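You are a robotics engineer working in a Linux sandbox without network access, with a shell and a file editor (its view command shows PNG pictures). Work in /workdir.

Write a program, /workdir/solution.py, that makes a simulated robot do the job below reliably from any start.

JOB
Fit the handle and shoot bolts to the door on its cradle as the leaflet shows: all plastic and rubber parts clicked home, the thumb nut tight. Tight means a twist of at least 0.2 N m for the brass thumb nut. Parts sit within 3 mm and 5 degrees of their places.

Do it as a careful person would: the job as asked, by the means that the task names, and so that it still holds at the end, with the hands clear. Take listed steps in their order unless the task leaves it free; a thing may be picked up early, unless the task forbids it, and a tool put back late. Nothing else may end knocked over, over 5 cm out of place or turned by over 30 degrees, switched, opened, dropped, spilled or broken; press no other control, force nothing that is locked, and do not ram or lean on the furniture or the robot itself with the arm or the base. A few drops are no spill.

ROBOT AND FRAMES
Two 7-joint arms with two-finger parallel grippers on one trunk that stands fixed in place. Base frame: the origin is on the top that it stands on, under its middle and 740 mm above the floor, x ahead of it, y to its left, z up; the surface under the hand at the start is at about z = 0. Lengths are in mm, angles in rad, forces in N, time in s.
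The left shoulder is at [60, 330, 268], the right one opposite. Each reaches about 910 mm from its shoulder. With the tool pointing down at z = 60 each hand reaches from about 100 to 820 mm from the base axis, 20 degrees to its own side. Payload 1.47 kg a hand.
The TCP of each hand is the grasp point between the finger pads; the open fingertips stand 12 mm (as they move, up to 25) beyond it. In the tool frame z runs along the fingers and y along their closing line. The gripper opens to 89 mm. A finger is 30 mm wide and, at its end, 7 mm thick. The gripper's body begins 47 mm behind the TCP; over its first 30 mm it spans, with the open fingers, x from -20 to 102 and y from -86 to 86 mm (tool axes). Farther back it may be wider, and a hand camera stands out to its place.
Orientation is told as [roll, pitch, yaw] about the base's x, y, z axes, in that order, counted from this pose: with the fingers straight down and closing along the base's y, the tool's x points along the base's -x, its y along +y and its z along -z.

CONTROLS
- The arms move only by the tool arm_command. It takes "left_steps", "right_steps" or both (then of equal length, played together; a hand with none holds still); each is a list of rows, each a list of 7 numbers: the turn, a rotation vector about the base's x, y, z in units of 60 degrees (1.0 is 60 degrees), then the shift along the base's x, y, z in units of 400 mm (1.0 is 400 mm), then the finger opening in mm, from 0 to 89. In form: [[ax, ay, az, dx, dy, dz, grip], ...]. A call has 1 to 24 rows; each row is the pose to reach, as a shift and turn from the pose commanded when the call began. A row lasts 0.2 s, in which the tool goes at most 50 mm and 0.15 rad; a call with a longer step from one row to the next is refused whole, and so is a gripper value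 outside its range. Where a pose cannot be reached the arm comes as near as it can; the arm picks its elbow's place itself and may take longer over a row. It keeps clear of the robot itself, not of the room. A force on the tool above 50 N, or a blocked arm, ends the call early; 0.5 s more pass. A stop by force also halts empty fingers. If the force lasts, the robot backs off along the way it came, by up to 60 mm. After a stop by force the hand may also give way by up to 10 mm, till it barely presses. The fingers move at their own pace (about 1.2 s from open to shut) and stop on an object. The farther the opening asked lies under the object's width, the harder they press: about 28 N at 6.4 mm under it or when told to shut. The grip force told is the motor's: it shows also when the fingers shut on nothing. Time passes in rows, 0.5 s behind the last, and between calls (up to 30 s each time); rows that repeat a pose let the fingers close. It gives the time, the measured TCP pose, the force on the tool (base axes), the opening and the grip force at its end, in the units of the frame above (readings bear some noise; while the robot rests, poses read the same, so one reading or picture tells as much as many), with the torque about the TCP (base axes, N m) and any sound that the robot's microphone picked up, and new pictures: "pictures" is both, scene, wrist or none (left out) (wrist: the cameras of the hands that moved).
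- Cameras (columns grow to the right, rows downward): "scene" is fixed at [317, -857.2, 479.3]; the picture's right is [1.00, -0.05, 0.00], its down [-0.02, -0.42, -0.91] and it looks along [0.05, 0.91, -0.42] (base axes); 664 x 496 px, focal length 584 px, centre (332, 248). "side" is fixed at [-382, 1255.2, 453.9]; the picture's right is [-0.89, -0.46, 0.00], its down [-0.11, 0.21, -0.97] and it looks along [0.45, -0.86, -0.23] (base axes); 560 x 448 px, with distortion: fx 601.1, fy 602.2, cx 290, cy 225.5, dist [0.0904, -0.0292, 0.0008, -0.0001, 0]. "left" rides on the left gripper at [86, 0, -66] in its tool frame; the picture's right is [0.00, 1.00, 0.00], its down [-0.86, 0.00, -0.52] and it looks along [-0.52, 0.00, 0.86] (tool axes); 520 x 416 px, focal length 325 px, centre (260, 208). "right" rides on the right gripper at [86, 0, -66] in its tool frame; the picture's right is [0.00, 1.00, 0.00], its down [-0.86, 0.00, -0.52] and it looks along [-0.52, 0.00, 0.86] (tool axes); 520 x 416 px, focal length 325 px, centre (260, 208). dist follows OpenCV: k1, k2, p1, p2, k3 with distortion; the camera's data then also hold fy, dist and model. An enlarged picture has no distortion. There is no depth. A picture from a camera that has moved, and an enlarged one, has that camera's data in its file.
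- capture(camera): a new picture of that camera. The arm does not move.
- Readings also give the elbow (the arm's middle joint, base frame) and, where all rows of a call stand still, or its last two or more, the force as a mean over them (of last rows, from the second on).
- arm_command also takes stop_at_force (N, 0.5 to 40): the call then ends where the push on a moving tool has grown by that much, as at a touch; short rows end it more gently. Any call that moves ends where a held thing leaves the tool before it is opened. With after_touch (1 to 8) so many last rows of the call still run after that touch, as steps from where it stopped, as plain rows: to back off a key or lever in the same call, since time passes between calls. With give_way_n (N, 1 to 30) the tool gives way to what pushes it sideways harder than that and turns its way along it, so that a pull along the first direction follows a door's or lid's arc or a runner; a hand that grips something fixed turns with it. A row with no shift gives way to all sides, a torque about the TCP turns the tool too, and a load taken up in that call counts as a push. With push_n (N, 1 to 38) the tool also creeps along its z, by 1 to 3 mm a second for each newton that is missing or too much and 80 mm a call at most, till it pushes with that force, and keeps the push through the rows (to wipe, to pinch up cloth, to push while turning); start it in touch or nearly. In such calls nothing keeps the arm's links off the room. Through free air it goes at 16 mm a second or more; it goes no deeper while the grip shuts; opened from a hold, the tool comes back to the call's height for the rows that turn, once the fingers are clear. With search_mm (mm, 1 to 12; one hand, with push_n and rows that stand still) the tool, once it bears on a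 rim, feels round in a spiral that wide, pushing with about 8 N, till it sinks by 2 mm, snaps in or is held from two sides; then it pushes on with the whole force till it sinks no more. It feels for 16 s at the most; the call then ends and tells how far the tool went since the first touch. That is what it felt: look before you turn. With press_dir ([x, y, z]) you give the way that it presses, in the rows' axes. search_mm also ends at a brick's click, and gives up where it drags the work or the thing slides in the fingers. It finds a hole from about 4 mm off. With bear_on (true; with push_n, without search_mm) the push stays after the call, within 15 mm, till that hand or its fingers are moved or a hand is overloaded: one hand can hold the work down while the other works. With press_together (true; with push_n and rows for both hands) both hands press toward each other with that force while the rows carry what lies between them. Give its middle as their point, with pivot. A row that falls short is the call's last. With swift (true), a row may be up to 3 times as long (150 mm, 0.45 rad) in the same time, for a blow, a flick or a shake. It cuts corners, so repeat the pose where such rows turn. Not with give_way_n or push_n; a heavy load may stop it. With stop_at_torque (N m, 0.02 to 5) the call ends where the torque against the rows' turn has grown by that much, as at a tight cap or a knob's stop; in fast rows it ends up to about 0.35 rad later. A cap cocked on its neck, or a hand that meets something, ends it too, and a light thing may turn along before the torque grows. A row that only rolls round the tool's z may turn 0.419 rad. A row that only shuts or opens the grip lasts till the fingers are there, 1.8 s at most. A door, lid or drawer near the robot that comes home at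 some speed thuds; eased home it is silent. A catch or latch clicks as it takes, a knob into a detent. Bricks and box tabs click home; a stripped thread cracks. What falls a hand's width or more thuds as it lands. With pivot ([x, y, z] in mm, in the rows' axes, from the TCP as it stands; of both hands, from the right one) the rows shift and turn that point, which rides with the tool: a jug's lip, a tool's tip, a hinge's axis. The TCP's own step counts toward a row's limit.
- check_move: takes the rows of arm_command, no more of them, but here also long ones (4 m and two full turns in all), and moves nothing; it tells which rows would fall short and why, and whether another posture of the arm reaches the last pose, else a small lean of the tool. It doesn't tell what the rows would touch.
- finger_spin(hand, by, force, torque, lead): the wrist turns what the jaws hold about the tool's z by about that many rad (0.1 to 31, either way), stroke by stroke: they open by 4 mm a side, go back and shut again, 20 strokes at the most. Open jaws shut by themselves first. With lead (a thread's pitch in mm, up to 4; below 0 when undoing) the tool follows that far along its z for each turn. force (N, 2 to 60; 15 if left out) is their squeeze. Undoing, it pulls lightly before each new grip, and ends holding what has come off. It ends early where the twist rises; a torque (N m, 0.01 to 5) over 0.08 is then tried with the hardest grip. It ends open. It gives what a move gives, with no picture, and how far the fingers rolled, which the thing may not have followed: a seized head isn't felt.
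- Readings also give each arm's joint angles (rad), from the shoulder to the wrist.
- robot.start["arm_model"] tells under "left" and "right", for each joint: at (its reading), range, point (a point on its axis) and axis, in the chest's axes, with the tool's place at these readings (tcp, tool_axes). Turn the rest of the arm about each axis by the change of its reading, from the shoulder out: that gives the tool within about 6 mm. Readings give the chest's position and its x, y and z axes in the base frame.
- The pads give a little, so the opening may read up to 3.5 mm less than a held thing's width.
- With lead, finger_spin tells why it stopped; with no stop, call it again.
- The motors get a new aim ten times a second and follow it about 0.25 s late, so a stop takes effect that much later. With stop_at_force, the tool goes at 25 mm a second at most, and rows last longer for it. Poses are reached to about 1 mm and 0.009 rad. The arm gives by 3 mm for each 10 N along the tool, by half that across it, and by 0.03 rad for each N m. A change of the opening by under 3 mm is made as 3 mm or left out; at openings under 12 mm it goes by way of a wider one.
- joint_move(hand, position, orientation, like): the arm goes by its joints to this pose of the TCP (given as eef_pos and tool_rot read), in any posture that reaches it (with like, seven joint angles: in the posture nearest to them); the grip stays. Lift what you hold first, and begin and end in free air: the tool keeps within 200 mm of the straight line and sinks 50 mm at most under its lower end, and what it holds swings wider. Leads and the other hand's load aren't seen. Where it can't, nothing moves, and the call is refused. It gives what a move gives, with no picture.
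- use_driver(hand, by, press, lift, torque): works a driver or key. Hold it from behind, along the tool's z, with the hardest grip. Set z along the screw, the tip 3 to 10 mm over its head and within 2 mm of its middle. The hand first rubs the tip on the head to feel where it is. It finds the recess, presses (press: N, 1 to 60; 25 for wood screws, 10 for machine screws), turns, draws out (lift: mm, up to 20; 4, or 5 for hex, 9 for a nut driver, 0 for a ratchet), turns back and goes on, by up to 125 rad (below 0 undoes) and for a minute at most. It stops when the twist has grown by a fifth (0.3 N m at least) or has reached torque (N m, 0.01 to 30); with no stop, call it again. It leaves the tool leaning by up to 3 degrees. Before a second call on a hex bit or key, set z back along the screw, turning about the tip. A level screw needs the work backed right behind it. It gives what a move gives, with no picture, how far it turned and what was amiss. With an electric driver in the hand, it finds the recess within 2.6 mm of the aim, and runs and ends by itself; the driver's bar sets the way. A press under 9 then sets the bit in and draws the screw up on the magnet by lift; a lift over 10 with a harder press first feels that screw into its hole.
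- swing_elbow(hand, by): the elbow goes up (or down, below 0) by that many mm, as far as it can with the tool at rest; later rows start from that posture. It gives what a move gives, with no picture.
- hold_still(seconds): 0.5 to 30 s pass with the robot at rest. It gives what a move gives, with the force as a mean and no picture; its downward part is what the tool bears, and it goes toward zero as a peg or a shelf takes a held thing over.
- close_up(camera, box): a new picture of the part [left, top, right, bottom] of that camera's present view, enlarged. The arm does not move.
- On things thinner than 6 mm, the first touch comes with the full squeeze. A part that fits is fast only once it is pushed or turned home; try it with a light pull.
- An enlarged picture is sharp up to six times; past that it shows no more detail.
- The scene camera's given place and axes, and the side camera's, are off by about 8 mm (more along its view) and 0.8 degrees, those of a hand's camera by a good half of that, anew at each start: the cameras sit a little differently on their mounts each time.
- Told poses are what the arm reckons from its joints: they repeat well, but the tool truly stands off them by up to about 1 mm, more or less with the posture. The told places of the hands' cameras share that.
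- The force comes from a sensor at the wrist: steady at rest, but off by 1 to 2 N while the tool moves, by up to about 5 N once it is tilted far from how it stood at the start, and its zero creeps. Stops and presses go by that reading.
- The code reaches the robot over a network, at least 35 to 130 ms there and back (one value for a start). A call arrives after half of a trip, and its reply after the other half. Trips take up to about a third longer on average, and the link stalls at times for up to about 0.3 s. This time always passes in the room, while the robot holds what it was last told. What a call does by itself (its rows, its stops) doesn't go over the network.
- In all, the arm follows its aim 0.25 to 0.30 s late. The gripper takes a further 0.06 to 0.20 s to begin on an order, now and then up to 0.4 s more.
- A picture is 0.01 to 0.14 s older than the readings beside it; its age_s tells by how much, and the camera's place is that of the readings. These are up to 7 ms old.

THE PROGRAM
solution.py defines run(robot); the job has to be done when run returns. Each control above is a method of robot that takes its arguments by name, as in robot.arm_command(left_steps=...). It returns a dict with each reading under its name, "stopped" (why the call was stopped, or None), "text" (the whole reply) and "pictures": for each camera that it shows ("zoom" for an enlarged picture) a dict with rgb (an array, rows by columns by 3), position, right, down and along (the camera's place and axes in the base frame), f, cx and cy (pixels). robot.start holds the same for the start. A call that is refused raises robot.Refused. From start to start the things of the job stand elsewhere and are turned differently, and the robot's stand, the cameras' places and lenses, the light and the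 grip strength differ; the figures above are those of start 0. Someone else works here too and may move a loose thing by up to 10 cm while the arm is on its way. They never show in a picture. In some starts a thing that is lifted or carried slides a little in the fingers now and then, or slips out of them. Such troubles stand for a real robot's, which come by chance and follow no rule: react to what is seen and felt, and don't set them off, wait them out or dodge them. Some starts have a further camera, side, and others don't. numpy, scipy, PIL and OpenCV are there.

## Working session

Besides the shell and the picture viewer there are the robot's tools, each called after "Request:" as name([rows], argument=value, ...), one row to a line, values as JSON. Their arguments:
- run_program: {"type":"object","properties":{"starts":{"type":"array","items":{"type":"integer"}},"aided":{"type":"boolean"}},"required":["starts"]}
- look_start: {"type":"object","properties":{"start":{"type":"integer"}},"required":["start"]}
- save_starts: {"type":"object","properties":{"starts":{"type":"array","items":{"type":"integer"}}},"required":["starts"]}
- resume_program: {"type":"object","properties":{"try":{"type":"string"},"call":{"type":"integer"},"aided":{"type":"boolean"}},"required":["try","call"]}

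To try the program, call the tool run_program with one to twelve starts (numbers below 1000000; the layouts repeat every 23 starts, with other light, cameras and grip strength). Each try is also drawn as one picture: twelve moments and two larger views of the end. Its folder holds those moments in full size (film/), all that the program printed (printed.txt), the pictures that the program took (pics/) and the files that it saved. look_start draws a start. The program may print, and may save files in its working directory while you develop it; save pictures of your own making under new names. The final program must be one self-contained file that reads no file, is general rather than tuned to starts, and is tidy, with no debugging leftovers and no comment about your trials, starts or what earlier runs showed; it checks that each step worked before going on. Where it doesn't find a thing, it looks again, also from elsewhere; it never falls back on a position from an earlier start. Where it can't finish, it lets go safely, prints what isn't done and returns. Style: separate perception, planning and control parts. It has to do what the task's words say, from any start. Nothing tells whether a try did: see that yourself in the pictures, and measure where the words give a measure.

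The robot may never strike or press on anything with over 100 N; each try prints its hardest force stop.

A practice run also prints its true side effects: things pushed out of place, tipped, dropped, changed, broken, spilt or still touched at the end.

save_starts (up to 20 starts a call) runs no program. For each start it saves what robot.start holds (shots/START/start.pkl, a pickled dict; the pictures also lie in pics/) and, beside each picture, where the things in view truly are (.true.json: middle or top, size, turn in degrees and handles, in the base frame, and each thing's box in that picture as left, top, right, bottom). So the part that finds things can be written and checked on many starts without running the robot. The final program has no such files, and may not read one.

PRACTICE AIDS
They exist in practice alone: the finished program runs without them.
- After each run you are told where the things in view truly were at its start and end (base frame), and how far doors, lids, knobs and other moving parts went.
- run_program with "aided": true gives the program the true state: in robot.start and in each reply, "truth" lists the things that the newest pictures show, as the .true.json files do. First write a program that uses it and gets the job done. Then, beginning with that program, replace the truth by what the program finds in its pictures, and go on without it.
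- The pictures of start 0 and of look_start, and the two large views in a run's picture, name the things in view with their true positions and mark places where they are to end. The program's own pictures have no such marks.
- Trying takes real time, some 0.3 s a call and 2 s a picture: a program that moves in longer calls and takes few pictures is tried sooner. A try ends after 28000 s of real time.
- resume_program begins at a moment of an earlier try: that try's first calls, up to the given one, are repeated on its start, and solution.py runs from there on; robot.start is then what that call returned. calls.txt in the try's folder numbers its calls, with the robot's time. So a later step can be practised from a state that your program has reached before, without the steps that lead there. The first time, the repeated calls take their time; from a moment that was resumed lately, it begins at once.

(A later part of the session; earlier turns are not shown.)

```bash
cd /workdir && cat src/10_geometry.py src/20_shapes.py
```

```text
"""Fits a handle and shoot bolts to a door on its cradle, in the order of the leaflet.

Parts of this file: geometry, shapes of the things, perception, planning, control, the job.
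Lengths are in mm, angles in rad; poses are 4x4 matrices in the base frame.
"""
import functools
import itertools
from collections import namedtuple

import cv2
import numpy as np
from scipy.optimize import least_squares
from scipy.spatial.transform import Rotation

# ======================================================================================
# Geometry
# ======================================================================================

PI = np.pi
X, Y, Z = np.eye(3)
TOOL_DOWN = np.diag([-1.0, 1.0, -1.0])


def unit(v):
    v = np.asarray(v, float)
    return v / np.maximum(np.linalg.norm(v, axis=-1, keepdims=True), 1e-9)


def turn(vector):
    """Rotation matrix of a rotation vector."""
    return cv2.Rodrigues(np.asarray(vector, float))[0]


def turn_vector(matrix):
    return Rotation.from_matrix(matrix).as_rotvec()


def pose(rotation=None, position=None):
    T = np.eye(4)
    if rotation is not None:
        T[:3, :3] = rotation
    if position is not None:
        T[:3, 3] = position
    return T


def at(x=0.0, y=0.0, z=0.0, yaw=0.0):
    return pose(turn(yaw * Z), (x, y, z))


def inverse(T):
    return pose(T[:3, :3].T, -T[:3, :3].T @ T[:3, 3])


def apply(T, points):
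    return np.asarray(points, float) @ T[:3, :3].T + T[:3, 3]


def shifted(T, shift):
    return pose(T[:3, :3], T[:3, 3] + shift)


def moved(T, step):
    """T turned about its own origin by step[:3] and shifted by step[3:], in base axes."""
    return pose(turn(step[:3]) @ T[:3, :3], T[:3, 3] + step[3:])


def difference(A, B):
    """The step that takes pose B to pose A."""
    return np.r_[turn_vector(A[:3, :3] @ B[:3, :3].T), A[:3, 3] - B[:3, 3]]


def distance(A, B):
    return float(np.linalg.norm(A[:3, 3] - B[:3, 3]))


def angle(a, b):
    return float(np.arccos(np.clip(unit(a) @ unit(b), -1, 1)))


def align(a, b):
    """The smallest rotation that takes direction a to direction b."""
    axis = np.cross(a, b)
    if np.linalg.norm(axis) < 1e-6:
        axis = np.cross(a, X if abs(unit(a)[0]) < 0.9 else Y)
    return turn(unit(axis) * angle(a, b))


def yaw_of(T):
    return float(np.arctan2(T[1, 0], T[0, 0]))


def wrap(a, period=2 * PI):
    return (a + period / 2) % period - period / 2


def body_top(planes, x, y, swell=0.0):
    """The height of a convex body over each place; 0 beside it."""
    rise = np.where(np.abs(planes[:, 2]) < 1e-6, 1e-6, planes[:, 2])
    offsets = planes[:, 3] + swell * np.hypot(planes[:, 0], planes[:, 1])
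    bounds = (offsets - x[..., None] * planes[:, 0] - y[..., None] * planes[:, 1]) / rise
    top = bounds[..., rise > 0].min(axis=-1)
    return np.where(top >= bounds[..., rise < 0].max(axis=-1), top, 0.0)


class Solids:
    """A set of convex bodies, each given by its planes as rows (normal, offset) and its corners."""

    def __init__(self, bodies=()):
        self.bodies = list(bodies)
        self.planes = np.vstack([planes for planes, _ in self.bodies] or [np.zeros((0, 4))])
        self.corners = np.vstack([corners for _, corners in self.bodies] or [np.zeros((0, 3))])
        self.starts = np.cumsum([0] + [len(planes) for planes, _ in self.bodies[:-1]])

    def __add__(self, other):
        return Solids(self.bodies + other.bodies)

    def placed(self, T):
        back = pose(T[:3, :3].T, T[:3, :3].T @ T[:3, 3])
        return Solids((planes @ back, apply(T, corners)) for planes, corners in self.bodies)

    def gaps(self, points):
        """How far each point lies outside each body (below 0 inside)."""
        heights = points @ self.planes[:, :3].T - self.planes[:, 3]
        return np.maximum.reduceat(heights, self.starts, axis=1)

    def near(self, centre, radius):
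        if not self.bodies:
            return self
        return Solids(itertools.compress(self.bodies, self.gaps(np.array([centre]))[0] < radius))

    def clearance(self, points):
        return self.gaps(points).min(axis=1) if self.bodies else np.full(len(points), 1e3)

    def level_under(self, points):
        """The height of the first thing under each point, or of the bench."""
        heights = np.zeros(np.shape(points)[:-1])
        for planes, corners in self.bodies:
            top = body_top(planes, points[..., 0], points[..., 1])
            heights = np.maximum(heights, np.where(top <= points[..., 2], top, 0))
        return heights

    def _spans(self, points, eye, margin):
        """Where the line from each point (0) to the eye (1) enters and leaves each body."""
        room = self.planes[:, 3] + margin - points @ self.planes[:, :3].T
        rate = (eye - points) @ self.planes[:, :3].T
        rate[np.abs(rate) < 1e-9] = 1e-9
        crossing = room / rate
        enter = np.maximum.reduceat(np.where(rate < 0, crossing, 0.0), self.starts, axis=1)
        leave = np.minimum.reduceat(np.where(rate > 0, crossing, 1.0), self.starts, axis=1)
        return np.maximum(enter, 0), np.minimum(leave, 1)

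    def hide(self, points, eye, margin=0.0):
        """Which points cannot be seen from the eye; the margin swells the bodies."""
        if not self.bodies or not len(points):
            return np.zeros(len(points), bool)
        enter, leave = self._spans(points, eye, margin)
        return (enter < leave).any(axis=1)

    def first_hit(self, points, eye):
        """What the eye meets first on its way to each point."""
        if not self.bodies:
            return points
        enter, leave = self._spans(points, eye, 0.0)
        return points + (eye - points) * np.where(enter < leave, leave, 0).max(axis=1, keepdims=True)


class Shape:
    """A thing's convex bodies, and points along the edges that it shows in a picture."""

    def __init__(self, spacing=2.0):
        self.spacing = spacing
        self.points, self.tangents = np.zeros((0, 3)), np.zeros((0, 3))
        self.walls = np.zeros((0, 5))  # points on axes of round walls, with radius and flare
        self.solids = Solids()

    def _add(self, points, tangents):
        self.points = np.vstack([self.points, points])
        self.tangents = np.vstack([self.tangents, tangents])
        return self

    def _body(self, sides, foot, z0, top, z1):
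        corners = np.vstack([np.c_[foot, np.full(len(foot), z0)], np.c_[top, np.full(len(top), z1)]])
        self.solids += Solids([(np.vstack([sides, (0, 0, 1, z1), (0, 0, -1, -z0)]), corners)])

    def _fractions(self, length):
        count = max(2, int(round(length / self.spacing)))
        return (np.arange(count) + 0.5) / count

    def line(self, a, b):
        a, b = np.array(a, float), np.array(b, float)
        s = self._fractions(np.linalg.norm(b - a))
        return self._add(a + s[:, None] * (b - a), np.tile(unit(b - a), (len(s), 1)))

    def outline(self, polygon, z):
        for a, b in zip(polygon, polygon[1:] + polygon[:1]):
            self.line((*a, z), (*b, z))
        return self

    def circle(self, r, z, x=0.0, y=0.0):
        a = 2 * PI * self._fractions(max(2 * PI * r, 12 * self.spacing))
        return self._add(np.c_[x + r * np.cos(a), y + r * np.sin(a), z + 0 * a],
                         np.c_[-np.sin(a), np.cos(a), 0 * a])

    def prism(self, polygon, z0, z1, edges="top foot sides"):
        """A convex polygon, anticlockwise, raised from z0 to z1."""
        corners = np.array(polygon, float)
        normals = unit((np.roll(corners, -1, axis=0) - corners)[:, ::-1] * (1, -1))
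        sides = np.c_[normals, np.zeros(len(corners)), (normals * corners).sum(axis=1)]
        self._body(sides, corners, z0, corners, z1)
        if "top" in edges:
            self.outline(polygon, z1)
        if "foot" in edges:
            self.outline(polygon, z0)
        if "sides" in edges:
            for corner in polygon:
                self.line((*corner, z0), (*corner, z1))
        return self

    def box(self, x0, x1, y0, y1, z0, z1, edges="top foot sides"):
        return self.prism(rectangle(x0, x1, y0, y1), z0, z1, edges)

    def cone(self, r0, z0, r1, z1, x=0.0, y=0.0, edges="top foot sides", facets=20):
        flare = (r1 - r0) / (z1 - z0)
        a = 2 * PI * np.arange(facets) / facets
        sides = np.c_[np.cos(a), np.sin(a), -flare + 0 * a,
                      r0 * np.cos(PI / facets) - flare * z0 + x * np.cos(a) + y * np.sin(a)]
        ring = np.c_[np.cos(a + PI / facets), np.sin(a + PI / facets)]
        self._body(sides / np.hypot(1, flare), (x, y) + r0 * ring, z0, (x, y) + r1 * ring, z1)
        if "top" in edges:
            self.circle(r1, z1, x, y)
        if "foot" in edges:
            self.circle(r0, z0, x, y)
        if "sides" in edges:
            s = self._fractions(2 * (z1 - z0))
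            self.walls = np.vstack([self.walls, np.c_[x + 0 * s, y + 0 * s, z0 + s * (z1 - z0),
                                                      r0 + s * (r1 - r0), flare + 0 * s]])
        return self

    def cylinder(self, r, z0, z1, x=0.0, y=0.0, edges="top foot sides", facets=20):
        return self.cone(r, z0, r, z1, x, y, edges, facets)

    def join(self, other, T):
        """Adds a shape without round walls at pose T."""
        self.solids += other.solids.placed(T)
        return self._add(apply(T, other.points), other.tangents @ T[:3, :3].T)

    def edges(self, eye):
        """Edge points and tangents, with the contours of round walls as seen from the eye."""
        points, tangents = [self.points], [self.tangents]
        axis, radius, flare = self.walls[:, :3], self.walls[:, 3], self.walls[:, 4]
        sight = eye - axis
        cosine = (radius + flare * sight[:, 2]) / np.maximum(np.hypot(sight[:, 0], sight[:, 1]), 1e-6)
        shown = np.abs(cosine) < 1
        for side in (-1, 1):
            a = np.arctan2(sight[:, 1], sight[:, 0]) + side * np.arccos(np.clip(cosine, -1, 1))
            outward = np.c_[np.cos(a), np.sin(a), 0 * a]
            points.append((axis + radius[:, None] * outward)[shown])
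            tangents.append(unit(Z + flare[:, None] * outward)[shown])
        return np.vstack(points), np.vstack(tangents)


def rectangle(x0, x1, y0, y1):
    (x0, x1), (y0, y1) = sorted((x0, x1)), sorted((y0, y1))
    return [(x0, y0), (x1, y0), (x1, y1), (x0, y1)]


# ======================================================================================
# Shapes of the things
# ======================================================================================
# The cradle, the door and the kit board have x across the bench and z = 0 at their feet.
# A part has z = 0 at the face on which it is seated, with z up as it is fitted.

SPINDLE_X = -15.0
CRADLE_FLOOR, CRADLE_TOP, BOARD_TOP = 12.0, 52.0, 14.0
BOSS_TOP = 18.2
GUIDE_BOSSES = [(SPINDLE_X - 20 * side, side * y) for side in (-1, 1) for y in (70, 140)]
BUFFER_BOSSES = [(46, -150), (46, 150)]
GUIDE_STANDS = [(-30, 54), (-90, 54), (-90, 0), (-90, -54)]
BUFFER_STANDS = [(-30, 0), (-30, -54)]
WASHER_PEG = (90, 54)


def cradle_shape():
    def tab(thickness, low, high):
        wedge = Shape(3.0).prism([(0, 0), (thickness, 0), (thickness, high), (0, low)], -9, 9)
        return Shape().join(wedge, pose(np.c_[X, Z, -Y]))

    corner, nest = tab(6.7, 5, 10), tab(5.7, 5.7, 10)
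    s = Shape(5.0).box(-74.8, 74.8, -199.7, 199.7, 0, CRADLE_FLOOR, "top")
    for k in (-1, 1):
        s.box(-74.8, 74.8, 160 * k, 194.8 * k, CRADLE_FLOOR, CRADLE_TOP)
        for j in (-1, 1):
            s.cylinder(6.6, CRADLE_FLOOR, 13.2, 57 * j, 75 * k, "top", 8)
            s.cylinder(5.5, 13.2, 17.5, 57 * j, 75 * k, "", 6)
            s.join(corner, at(65.6 * j, 169.7 * k, CRADLE_TOP, (j - 1) * PI / 2))
            s.join(corner, at(56 * j, 180.6 * k, CRADLE_TOP, k * PI / 2))
        for y in (0, -62):
            s.join(nest, at(SPINDLE_X + 9.4 * k, y, CRADLE_FLOOR, (k - 1) * PI / 2))
    s.join(nest, at(SPINDLE_X, 12.3, CRADLE_FLOOR, PI / 2))
    s.join(nest, at(SPINDLE_X, -80.3, CRADLE_FLOOR, -PI / 2))
    s.spacing = 2.0
    return s.outline(rectangle(52.6, 65.8, -28, 28), CRADLE_FLOOR + 0.1)


def door_shape():
    s = Shape(6.0).box(-65, 65, -180, 180, 0, 2, "foot")
    for k in (-1, 1):
        notch = SPINDLE_X - 20 * k
        s.box(65 * k, 63.3 * k, -180, 180, 0, 26, "").line((65 * k, -180, 26), (65 * k, 180, 26))
        for x0, x1, top in ((-65, notch - 7, 26), (notch - 7, notch + 7, BOSS_TOP), (notch + 7, 65, 26)):
            s.box(x0, x1, 180 * k, 178.3 * k, 0, top, "").line((x0, 180 * k, top), (x1, 180 * k, top))
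        for j in (-1, 1):
            s.line((notch + 7 * j, 179.3 * k, BOSS_TOP), (notch + 7 * j, 179.3 * k, 26))
            s.line((65 * j, 180 * k, 0), (65 * j, 180 * k, 26))
        s.box(65, 73, 78 * k, 122 * k, 0, 10, "")
    s.spacing = 3.0
    for x, y in GUIDE_BOSSES:
        s.box(x - 21, x + 21, y - 8, y + 8, 2, BOSS_TOP, "top sides")
        s.circle(2.55, BOSS_TOP, x - 13, y).circle(2.55, BOSS_TOP, x + 13, y)
    for x, y in BUFFER_BOSSES:
        s.box(x - 9, x + 9, y - 9, y + 9, 2, 12, "top sides").circle(3.5, 12, x, y)
    for y in (-100, -35, 35, 100):
        s.circle(2, 2.2, 47, y)
    s.box(SPINDLE_X - 20, SPINDLE_X + 20, -20, 20, 2, 6, "top")
    s.spacing = 1.5
    return s.circle(9, 6, SPINDLE_X, 0)


def board_shape():
    s = Shape(6.0).box(-120, 120, -80, 80, 0, BOARD_TOP, "top")
    s.spacing = 1.2
    for x, y in GUIDE_STANDS:
        s.circle(2.8, BOARD_TOP, x - 13, y).circle(2.8, BOARD_TOP, x + 13, y)
    for x, y in BUFFER_STANDS:
        s.circle(3.7, BOARD_TOP, x, y)
    s.circle(9.2, BOARD_TOP, 30, 54)
    return s.cylinder(6, BOARD_TOP, 21, *WASHER_PEG, "", 8).cylinder(2.6, 21, 31, *WASHER_PEG, "", 8)


def rack_shape():
    s = Shape(4.0).box(-105, 105, -44.2, 44.2, 0, 7, "top")
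    for x in (-60, 60):
        s.box(x - 4, x + 4, -42.3, 42.3, 7, 17, "top")
    return s


def leaflet_shape():
    face = Shape(6.0).outline(rectangle(0, 297, -210, 210), 0)
    stand = Shape().prism([(0, 0), (200, 0), (148.5, 257.2)], -210, 210, "")
    return Shape().join(face, pose(turn(-PI / 3 * Y))).join(stand, pose(np.c_[X, Z, -Y]))


def other_kit_shape():
    """The kit board of the next work place."""
    return Shape(4.0).box(-108, 108, -116, 116, 0, 30, "top")


def other_kit_room():
    """That board, with the room that the things on and behind it take."""
    s = other_kit_shape().box(-95, 95, -100, 0, 0, 64).box(-100, 100, 0, 116, 0, 108)
    return s.box(-115, 125, 116, 700, 0, 80).solids


def next_bench_room():
    """The room that the things on the bench to the right take, with y counted from the cradle."""
    return Shape().box(140, 760, -1500, -610, 0, 85).box(280, 760, -1500, -710, 0, 165).solids


def unexplored_room():
    """The room that things may take on a bench not yet seen."""
    return Shape().box(-150, 900, -1250, 1250, 0, 165).box(520, 900, -1250, 1250, 0, 265).solids


def robot_room():
    """The arms' columns, the trunk and the wall behind the bench."""
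    s = Shape().cylinder(48, 0, 110).box(-120, 76, -28, 28, 0, 120).box(752, 940, -1250, 1250, 0, 900)
    s.box(-150, 14, -22, 22, 0, 250).box(-200, -22, -22, 22, 0, 620)
    for y in (-330, 330):
        s.cylinder(66, 0, 16, 60, y).cylinder(50, 16, 300, 60, y).box(-60, 60, y - 30, y + 30, 0, 70)
    return s.solids


def handle_shape():
    s = Shape(2.0).box(-11.9, 79.8, -8.9, 8.9, 0, 9.5).cylinder(8, 9.5, 37, edges="sides")
    s.spacing = 1.3
    s.cylinder(17.1, 37, 39.7, edges="top").cylinder(6, 39.7, 52, edges="foot sides")
    s.box(-4, 4, -4, 4, 52, 68, "top sides").cylinder(3, 68, 85, edges="sides")
    return s.cone(3, 85, 2, 86, edges="top")


def bush_shape():
    s = Shape(1.0).cylinder(13, 0.3, 7.7).circle(6.25, 7.7)
    return s.cylinder(9, -5, 0.3, edges="foot sides").circle(6.25, -5)


def crank_shape():
    plate = [(-27, -7), (-10, -13), (10, -13), (27, -7), (27, 7), (10, 13), (-10, 13), (-27, 7)]
    s = Shape(1.2).prism(plate, 0, 4).box(-9, 9, -9, 9, 4, 16)
    s.outline(rectangle(-4.25, 4.25, -4.25, 4.25), 16).outline(rectangle(-4.25, 4.25, -4.25, 4.25), 0)
    for x in (-20, 20):
        s.cylinder(3, 4, 15.5, x, 0, "sides", 12).cone(3, 15.5, 2, 16.5, x, 0, "top sides", 12)
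    return s


def bolt_shape():
    s = Shape(3.0).prism([(-7, -6), (188, -6), (196, -3), (196, 3), (188, 6), (-7, 6)], 0, 3.8)
    s.spacing = 0.6
    return s.circle(3.35, 3.8).circle(3.35, 0)


def clip_shape():
    return Shape(0.7).cylinder(7, 0, 9.8).cone(7, 9.8, 4.5, 11.6, edges="").circle(3, 0)


def guide_shape():
    s = Shape(1.0).box(-18.8, 18.8, -6.8, 6.8, 4.5, 12.8, "top sides")
    s.line((-7, -6.8, 4.5), (7, -6.8, 4.5)).line((-7, 6.8, 4.5), (7, 6.8, 4.5))
    for k in (-1, 1):
        s.box(6.9 * k, 19 * k, -7, 7, 0, 4.5, "foot sides")
        s.cylinder(2.5, -6, 0, 13 * k, 0, "sides", 12).cone(1.5, -7, 2.5, -6, 13 * k, 0, "foot sides", 12)
    return s


def washer_shape():
    return Shape(0.8).cylinder(11, 0.3, 2.7).circle(3.4, 2.7).circle(3.4, 0.3)


def nut_shape():
    return Shape(1.0).cylinder(12.4, 3.3, 12.6).circle(3.25, 12.6).cylinder(7, 0, 3.3, edges="").circle(3.25, 0)


def buffer_shape():
    s = Shape(0.8).cylinder(7.95, 0, 15).cone(7.95, 15, 5.95, 17, edges="top sides")
    return s.cylinder(3.5, -5.7, 0, edges="sides").cone(2.55, -7, 3.5, -5.7, edges="foot sides")


Pinch = namedtuple("Pinch", "middle axis width half_length half_height")
Pinch.__doc__ = "Two opposite faces that the fingers can close on."
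Colour = namedtuple("Colour", "contrast low high")
Colour.__doc__ = "How a part stands out from its ground, and its range, in redness, yellowness and lightness."

RED = Colour((1.3, 0, 0), (0.42, -0.3, -2), (2, 0.7, 2))
BLUE = Colour((-1, -1, 0), (-2, -2, -2), (-0.08, -0.22, 2))
BRASS = Colour((-1.8, 1.8, 0), (-0.15, 0.36, -2), (0.42, 2, 2))
BLACK = Colour((-0.5, -0.5, -1), (-0.2, -0.25, -3), (0.22, 0.22, -0.1))
PALE = Colour((-1.3, -1.3, 0.9), (-0.15, -0.2, -0.45), (0.17, 0.2, 3))
DARK = Colour((0, 0, 0), (-0.3, -0.35, -3), (0.1, 0.1, 1))


class Kind:
    """A sort of part. folds tells how often it repeats about its z (0 if it is round).

    rests lists how it can lie, the usual way first: the direction that then points down,
    in degrees from its -z and round its z.
    """

    def __init__(self, name, count, shape, colour, folds, rests, pinches, reversible=False):
        self.name, self.count, self.shape, self.colour = name, count, shape, colour
        self.folds, self.pinches = folds, pinches
        corners = shape.solids.corners
        self.middle = (corners.min(axis=0) + corners.max(axis=0)) / 2
        self.radius = float(np.linalg.norm(corners - self.middle, axis=1).max())
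        self.tolerance = 2.3 + 0.02 * self.radius  # how well the pictures tell the place of its far ends
        self.rests = [self.lying(*np.radians(rest)) for rest in rests]
        self.twins = [at(yaw=2 * PI * k / (folds or 24)) for k in range(folds or 24)]
        self.faces = [np.eye(4)] + reversible * [pose(turn(PI * X), 2 * self.middle[2] * Z)]

    def lying(self, tilt, azimuth):
        """The pose of the part on a level ground, with its middle over the origin."""
        down = (np.sin(tilt) * np.cos(azimuth), np.sin(tilt) * np.sin(azimuth), -np.cos(tilt))
        return self.grounded(align(down, -Z))

    def grounded(self, R):
        """The same for a part that is turned by R."""
        return pose(R, -np.r_[(R @ self.middle)[:2], (self.shape.solids.corners @ R[2]).min()])

    def spun(self, T, step):
        """A pose, turned about the vertical through the origin in every way that looks different."""
        folds = self.folds if abs(T[2, 2]) > 0.999 else 1
        return [at(yaw=a) @ T for a in np.arange(0, 2 * PI / folds - 1e-6, step)] if folds else [T]

    def twin(self, T, like):
        """Of the poses that come to the same as T, the one turned most like another."""
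        twins = [T @ face @ twin for face in self.faces for twin in self.twins]
        T = max(twins, key=lambda twin: (twin[:3, :3] * like[:3, :3]).sum())
        return T if self.folds else pose(align(like[:3, 2], T[:3, 2]) @ like[:3, :3], T[:3, 3])

    def misfit(self, T, seat):
        """How far any point of the part is from its place."""
        corners = self.shape.solids.corners
        return float(np.linalg.norm(apply(self.twin(T, seat), corners) - apply(seat, corners), axis=1).max())


HANDLE = Kind("handle", 1, handle_shape(), PALE, 1, [(0, 0), (78, 90), (78, -90), (82, 180), (135, 0)],
              [Pinch((0, 0, 60), X, 8, 4, 8), Pinch((0, 0, 60), Y, 8, 4, 8)])
BUSH = Kind("bush", 1, bush_shape(), PALE, 0, [(0, 0), (90, 90), (53, 90), (180, 90)],
            [Pinch((0, 0, 4), X, 26, 0, 3.7)])
CRANK = Kind("crank", 1, crank_shape(), BRASS, 2, [(0, 0), (108, 90), (110, 0), (180, 0)],
             [Pinch((0, 0, 10), Y, 18, 9, 6), Pinch((0, 0, 2), Y, 26, 10, 2), Pinch((0, 0, 2), X, 54, 7, 2)])
BOLT = Kind("shoot bolt", 2, bolt_shape(), DARK, 1, [(0, 0)], [Pinch((62, 0, 1.9), Y, 12, 5, 1.9)], True)
CLIP = Kind("clip", 2, clip_shape(), RED, 0, [(0, 0), (90, 90), (180, 90)], [Pinch((0, 0, 5), X, 14, 0, 4.8)])
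GUIDE = Kind("bolt guide", 4, guide_shape(), BLUE, 2, [(90, 90), (180, 0), (0, 0), (90, 0), (50, 90)],
             [Pinch((0, 0, 8.6), Y, 13.8, 12, 4.2), Pinch((0, 0, 6.4), X, 38, 6.8, 6.4)])
WASHER = Kind("washer", 1, washer_shape(), PALE, 0, [(0, 0)], [Pinch((0, 0, 1.5), X, 22, 0, 1.2)], True)
NUT = Kind("thumb nut", 1, nut_shape(), BRASS, 0, [(0, 0), (90, 90), (180, 90)],
           [Pinch((0, 0, 8), X, 24.8, 0, 4.6)])
BUFFER = Kind("buffer", 2, buffer_shape(), BLACK, 0, [(90, 90), (180, 90), (0, 0), (50, 90), (135, 90)],
              [Pinch((0, 0, 7.5), X, 16, 0, 7.5), Pinch((0, 0, -3), X, 7, 0, 2.8)])
SMALL_KINDS = [CRANK, GUIDE, CLIP, NUT, BUSH, WASHER, BUFFER]
KINDS = SMALL_KINDS + [HANDLE, BOLT]
DOOR, CRADLE, BOARD = door_shape(), cradle_shape(), board_shape()
RACK, LEAFLET, OTHER_KIT = rack_shape(), leaflet_shape(), other_kit_shape()


def fingertip(gap):
    """How far the fingertips stand beyond the TCP at this opening."""
    return np.sqrt(55.0 ** 2 - (gap / 2 - 9) ** 2) - 29.3


def finger_boxes(gap, sweep=0.0):
    """The fingers, then their links, as boxes in the tool frame; sweep adds what opening them covers."""
    tip, boxes = fingertip(gap), []
    for half_width, y0, y1, z0, z1 in ((13, 0, 7, -1.1, 0), (15, 0, 7, -3, -1.1), (16, 0, 7, -39, -3),
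                                       (8, 7, 13.5, -40, -9), (15, 2, 19, -66, -39), (7, 19, 35, -70, -47),
                                       (7, 35, 51, -84, -60)):
        for k in (-1, 1):
            sides = sorted((k * (gap / 2 + y0), k * (gap / 2 + y1 + sweep / 2)))
            boxes.append((-half_width, half_width, *sides, tip + z0, tip + z1))
    return boxes


HAND_BOXES = [(-21, 31, -50, 50, -80, -47), (-37, 37, -50, 50, -160, -80), (-52, -37, -17, 17, -122, -80),
              (73, 95, -13, 13, -92, -65), (95, 110, -13, 13, -98, -76), (37, 73, -5, 5, -122, -92),
              (-45, 45, -50, 50, -260, -160)]


def box_probes(boxes, spacing):
    """Points along the edges of boxes in the tool frame, and on the faces that go first."""
    probes = []
    for limits in boxes:
        axes = [np.linspace(low, high, int(np.ceil((high - low) / spacing)) + 1)
                for low, high in zip(limits[::2], limits[1::2])]
        points = np.stack(np.meshgrid(*axes), axis=-1).reshape(-1, 3)
        outermost = (points == limits[::2]) | (points == limits[1::2])
        probes.append(points[(outermost.sum(axis=1) > 1) | (points[:, 2] == limits[5])])
    return np.vstack(probes)


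def finger_solids(gap):
    s = Shape()
    for limits in finger_boxes(gap):
        s.box(*limits, edges="")
    return s.solids
```

```bash
cd /workdir && cat src/30_fit.py
```

```text
# ======================================================================================
# Perception
# ======================================================================================

class View:
    """A picture with its camera's pose, and the bodies of the hand that stand in its way."""

    def __init__(self, picture, camera, correction=None, blockers=None):
        self.camera = camera
        axes = np.c_[picture["right"], picture["down"], picture["along"]]
        self.told = pose(Rotation.from_matrix(axes).as_matrix(), picture["position"])
        self.pose = self.told if correction is None else self.told @ correction
        self.f, self.centre = picture["f"], np.array([picture["cx"], picture["cy"]]) - 0.5
        self.rgb = picture["rgb"]
        self.size = np.array(self.rgb.shape[1::-1])
        self.blockers = blockers or Solids()
        self._blurred, self._fields = {}, {}

    @property
    def eye(self):
        return self.pose[:3, 3]

    def project(self, points):
        local = (points - self.eye) @ self.pose[:3, :3]
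        return self.centre + self.f * local[..., :2] / np.maximum(local[..., 2:], 1e-3)

    def rays(self, pixels):
        flat = (np.atleast_2d(pixels) - self.centre) / self.f
        return unit(np.c_[flat, np.ones(len(flat))] @ self.pose[:3, :3].T)

    def on_level(self, pixels, z):
        rays = self.rays(pixels)
        return self.eye + rays * (z - self.eye[2]) / np.minimum(rays[:, 2:], -0.05)

    def covers(self, points, border=3):
        pixels = self.project(points)
        return ((pixels > border) & (pixels < self.size - 1 - border)).all(axis=-1)

    def pixel_size(self, point):
        return max(float((point - self.eye) @ self.pose[:3, 2]), 1.0) / self.f

    def colours(self, points, blur=0.8):
        """The colours at these points in space, from a picture smoothed over so many pixels."""
        level = int(np.clip(round(2 * np.log2(blur / 0.8)), 0, 7))
        if level not in self._blurred:
            self._blurred[level] = cv2.GaussianBlur(self.rgb.astype(np.float32), (0, 0), 0.8 * 2 ** (level / 2))
        pixels = self.project(points).astype(np.float32).reshape(len(points), -1, 2)
        values = cv2.remap(self._blurred[level], pixels, None, cv2.INTER_LINEAR, borderMode=cv2.BORDER_REPLICATE)
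        return values.reshape(*points.shape[:-1], 3)

    def shrunk(self, scale):
        """The picture at a smaller scale, and where the hand leaves it free."""
        size = np.maximum(np.round(self.size * scale).astype(int), 8)
        small = cv2.resize(self.rgb.astype(np.float32), size, interpolation=cv2.INTER_AREA)
        free = np.ones(small.shape[:2], np.uint8)
        for _, corners in self.blockers.bodies:
            outline = np.clip((self.project(corners) + 0.5) * size / self.size - 0.5, -1e4, 1e4)
            cv2.fillConvexPoly(free, cv2.convexHull(np.round(outline).astype(np.int32)), 0)
        return small, cv2.erode(free, np.ones((5, 5)))

    def edge_field(self, scale):
        """For each pixel of the shrunk picture, the edge there as a vector at twice its angle."""
        scale = min(1.12 ** round(np.log(scale) / np.log(1.12)), 1.0)
        if scale not in self._fields:
            small, free = self.shrunk(scale)
            small = cv2.GaussianBlur(small, (0, 0), 0.7)
            slope = cv2.Sobel(small, -1, 1, 0) + 1j * cv2.Sobel(small, -1, 0, 1)
            field = np.square(slope).sum(axis=2) / np.square(8 * (small.mean(axis=2) + 50))
            field *= free / (np.abs(field) + 0.04 ** 2)
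            self._fields[scale] = np.dstack([field.real, field.imag]).astype(np.float32)
        return self._fields[scale]


Fit = namedtuple("Fit", "pose score seen")
Fit.__doc__ = "A pose, the share of the edges in sight that the pictures confirm, and their count."


def edges_in_sight(shape, T, view, others=None):
    """Edge points of a shape at pose T that a view should show, with their tangents."""
    eye = apply(inverse(T), view.eye)
    points, tangents = shape.edges(eye)
    shown = ~shape.solids.hide(points, eye, -0.12)
    points, tangents = apply(T, points[shown]), tangents[shown] @ T[:3, :3].T
    shown = view.covers(points) & (np.abs((tangents * unit(points - view.eye)).sum(axis=1)) < 0.96)
    points, tangents = points[shown], tangents[shown]
    shown = ~view.blockers.hide(points, view.eye, 0.4)
    if others is not None:
        shown &= ~others.hide(points, view.eye, -0.2)
    return points[shown], tangents[shown]


def find_edges(view, points, tangents, reach):
    """Looks across each edge point, within a reach, for the likeliest step in colour.

    Returns the directions looked in, the offsets found and how clear each step is (0 to 1).
    """
    pixel = view.pixel_size(points.mean(axis=0))
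    pitch = max(reach / 8, 0.6 * pixel)
    half = max(int(round(reach / pitch)), 2) + 2
    offsets = np.arange(-half, half + 1) * pitch
    across = unit(np.cross(tangents, points - view.eye))
    along = np.array([-1.0, 0.0, 1.0]) * max(1.3 * pixel, 0.3)
    grid = (points[:, None, None] + offsets[None, :, None, None] * across[:, None, None]
            + along[None, None, :, None] * tangents[:, None, None])
    blur = max(0.8, 0.8 * pitch / pixel)
    colours = view.colours(grid, blur)
    profile = colours.mean(axis=2)
    slope = np.linalg.norm(profile[:, 2:] - profile[:, :-2], axis=2) / (2 * pitch / pixel)
    drift = np.linalg.norm(colours[:, 1:-1, 2] - colours[:, 1:-1, 0], axis=2) / (2 * along[2] / pixel)
    slope = np.maximum(slope - drift, 0) * np.hypot(blur, 1.0) / (profile[:, 1:-1].mean(axis=2) + 50)
    peak = (slope[:, 1:-1] >= slope[:, :-2]) & (slope[:, 1:-1] > slope[:, 2:])
    clarity = slope[:, 1:-1] ** 2 / (slope[:, 1:-1] ** 2 + 0.045 ** 2)
    merit = peak * clarity * slope[:, 1:-1] ** 0.3 * np.exp(-(offsets[2:-2] / offsets[-3]) ** 2)
    rows, best = np.arange(len(points)), merit.argmax(axis=1)
    before, top, after = (slope[rows, best + k] for k in range(3))
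    between = np.clip(0.5 * (before - after) / np.minimum(before - 2 * top + after, -1e-9), -0.5, 0.5)
    return across, offsets[2:-2][best] + between * pitch, (peak * clarity)[rows, best]


def fit(shape, T, views, slack, reaches=(3.0, 1.5, 0.8, 0.4), others=None, axes=None):
    """Moves a shape from pose T till its edges lie on those in the pictures.

    slack tells how far the pose may be off T: three turns, then three shifts, about and
    along the given axes (those of the base frame if left out).
    """
    basis = np.kron(np.eye(2), np.eye(3) if axes is None else axes)
    prior = basis @ np.diag(1 / np.square(slack)) @ basis.T
    start, score, seen = T, 0.0, 0
    for reach in np.repeat(reaches, 2):
        found = []
        for view in views:
            points, tangents = edges_in_sight(shape, T, view, others)
            if len(points):
                floor = max(0.12, 0.6 * view.pixel_size(T[:3, 3]))
                found.append((points, *find_edges(view, points, tangents, reach), np.full(len(points), floor)))
        if sum(len(f[0]) for f in found) < 8:
            return Fit(T, 0.0, 0)
        points, across, offsets, clarity, floor = (np.concatenate(column) for column in zip(*found))
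        jacobian = np.c_[np.cross(points - T[:3, 3], across), across]
        drift, step = difference(T, start), np.zeros(6)
        for share in (1.0, 0.6, 0.4, 0.3):
            scale = np.maximum(share * reach, floor)
            weights = clarity / (1 + ((offsets - jacobian @ step) / scale) ** 2) ** 2 / (2 * scale) ** 2
            weights *= min(1.0, 60 / len(points))  # the errors along an edge don't average out
            step = np.linalg.solve(jacobian.T @ (weights[:, None] * jacobian) + prior,
                                   jacobian.T @ (weights * offsets) - prior @ drift)
        T = moved(T, step)
        misses = (offsets - jacobian @ step) / np.maximum(2 * floor, 0.35)
        score, seen = float(np.mean(clarity * np.exp(-misses ** 2))), len(points)
    return Fit(T, score, seen)


def grid(centre, half_x, half_y, cell):
    """Level points around a centre."""
    xs, ys = (np.arange(-round(half / cell), round(half / cell) + 1) * cell for half in (half_x, half_y))
    return np.stack(np.meshgrid(xs, ys, [0.0]), axis=-1).reshape(-1, 3) + centre


def search(shape, guesses, view, shifts, cell, count):
    """Tries a shape at each guessed pose with each shift; gives the poses that match a view best."""
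    field = view.edge_field(view.pixel_size(guesses[0][:3, 3] + shifts.mean(axis=0)) / cell)
    scale = np.array(field.shape[1::-1]) / view.size
    lens = np.c_[np.r_[np.diag(view.f * scale), [(0, 0)]], np.r_[(view.centre + 0.5) * scale - 0.5, 1]]
    lens = lens @ view.pose[:3, :3].T
    batches = np.array_split((shifts @ lens.T).astype(np.float32), len(shifts) // 600 + 1)
    matches = []
    for T in guesses:
        eye = apply(inverse(T), view.eye)
        points, tangents = shape.edges(eye)
        chosen = np.linspace(0, len(points) - 1, min(len(points), 200)).astype(int)
        chosen = chosen[~shape.solids.hide(points[chosen], eye, -0.12)]
        points, tangents = apply(T, points[chosen]), tangents[chosen] @ T[:3, :3].T
        along = (view.project(points + tangents) - view.project(points)) @ (1, 1j)
        weights = -along ** 2 / (np.abs(along) + 1e-6) / np.abs(along).sum()
        weights = np.c_[weights.real, weights.imag].ravel().astype(np.float32)
        seen, scores = (lens @ (points - view.eye).T).astype(np.float32), []
        for batch in batches:
            u, v, w = (seen[k] + batch[:, k:k + 1] for k in range(3))
            scores.append(cv2.remap(field, u / w, v / w, cv2.INTER_NEAREST).reshape(len(batch), -1) @ weights)
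        scores = np.concatenate(scores)
        for _ in range(min(count, 3)):
            best = scores.argmax()
            matches.append((scores[best], shifted(T, shifts[best])))
            good = np.flatnonzero(scores > 0.3 * scores[best])
            scores[good[np.abs(shifts[good] - shifts[best]).max(axis=1) < 8 * cell]] = -1
    corners, distinct = shape.solids.corners[::5], []
    for score, T in sorted(matches, key=lambda match: -match[0]):
        if score < 0 or len(distinct) == count:
            break
        if all(np.abs(apply(T, corners) - apply(other, corners)).max() > 5 * cell for other in distinct):
            distinct.append(T)
    return distinct


def mount_from(sightings):
    """How a camera truly sits on its hand, from (view, pose) sightings of a thing flat on the bench.

    Gives the thing's pose as well, and by how many mm the sightings disagree.
    """
    def misfits(p):
        correction, thing = pose(turn(p[:3]), p[3:6]), at(p[6], p[7], 0, p[8])
        errors = [difference(view.told @ correction @ inverse(view.pose) @ T, thing) for view, T in sightings]
        return np.r_[np.ravel(np.array(errors) / (0.004, 0.004, 0.002, 0.5, 0.5, 0.7)), p[:3] / 0.01, p[3:6] / 8]

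    T = sightings[0][1]
    solution = least_squares(misfits, np.r_[np.zeros(6), T[:2, 3], yaw_of(T)], loss="soft_l1", x_scale="jac")
    p, spread = solution.x, np.abs(solution.fun[:-6].reshape(-1, 6)[:, 3:]).max() * 0.6
    return pose(turn(p[:3]), p[3:6]), at(*p[6:8], 0, p[8]), spread


def mount_correction(sightings):
    """The same from sightings of the door, which is fitted anew in each view from where they all put it."""
    views = [view for view, _ in sightings]
    for reaches in ((3, 1.5, 0.8), *[(2, 1, 0.6)] * 3):
        correction, door, _ = mount_from(sightings)
        for view in views:
            view.pose = view.told @ correction
        fits = [fit(DOOR, door, [view], (0.006, 0.006, 0.006, 1.5, 1.5, 1.5), reaches) for view in views]
        sightings = [(view, found.pose) for view, found in zip(views, fits)]
    correction, door, spread = mount_from(sightings)
    return correction, door, spread if sorted(found.score for found in fits)[-3] > 0.42 else np.inf
```

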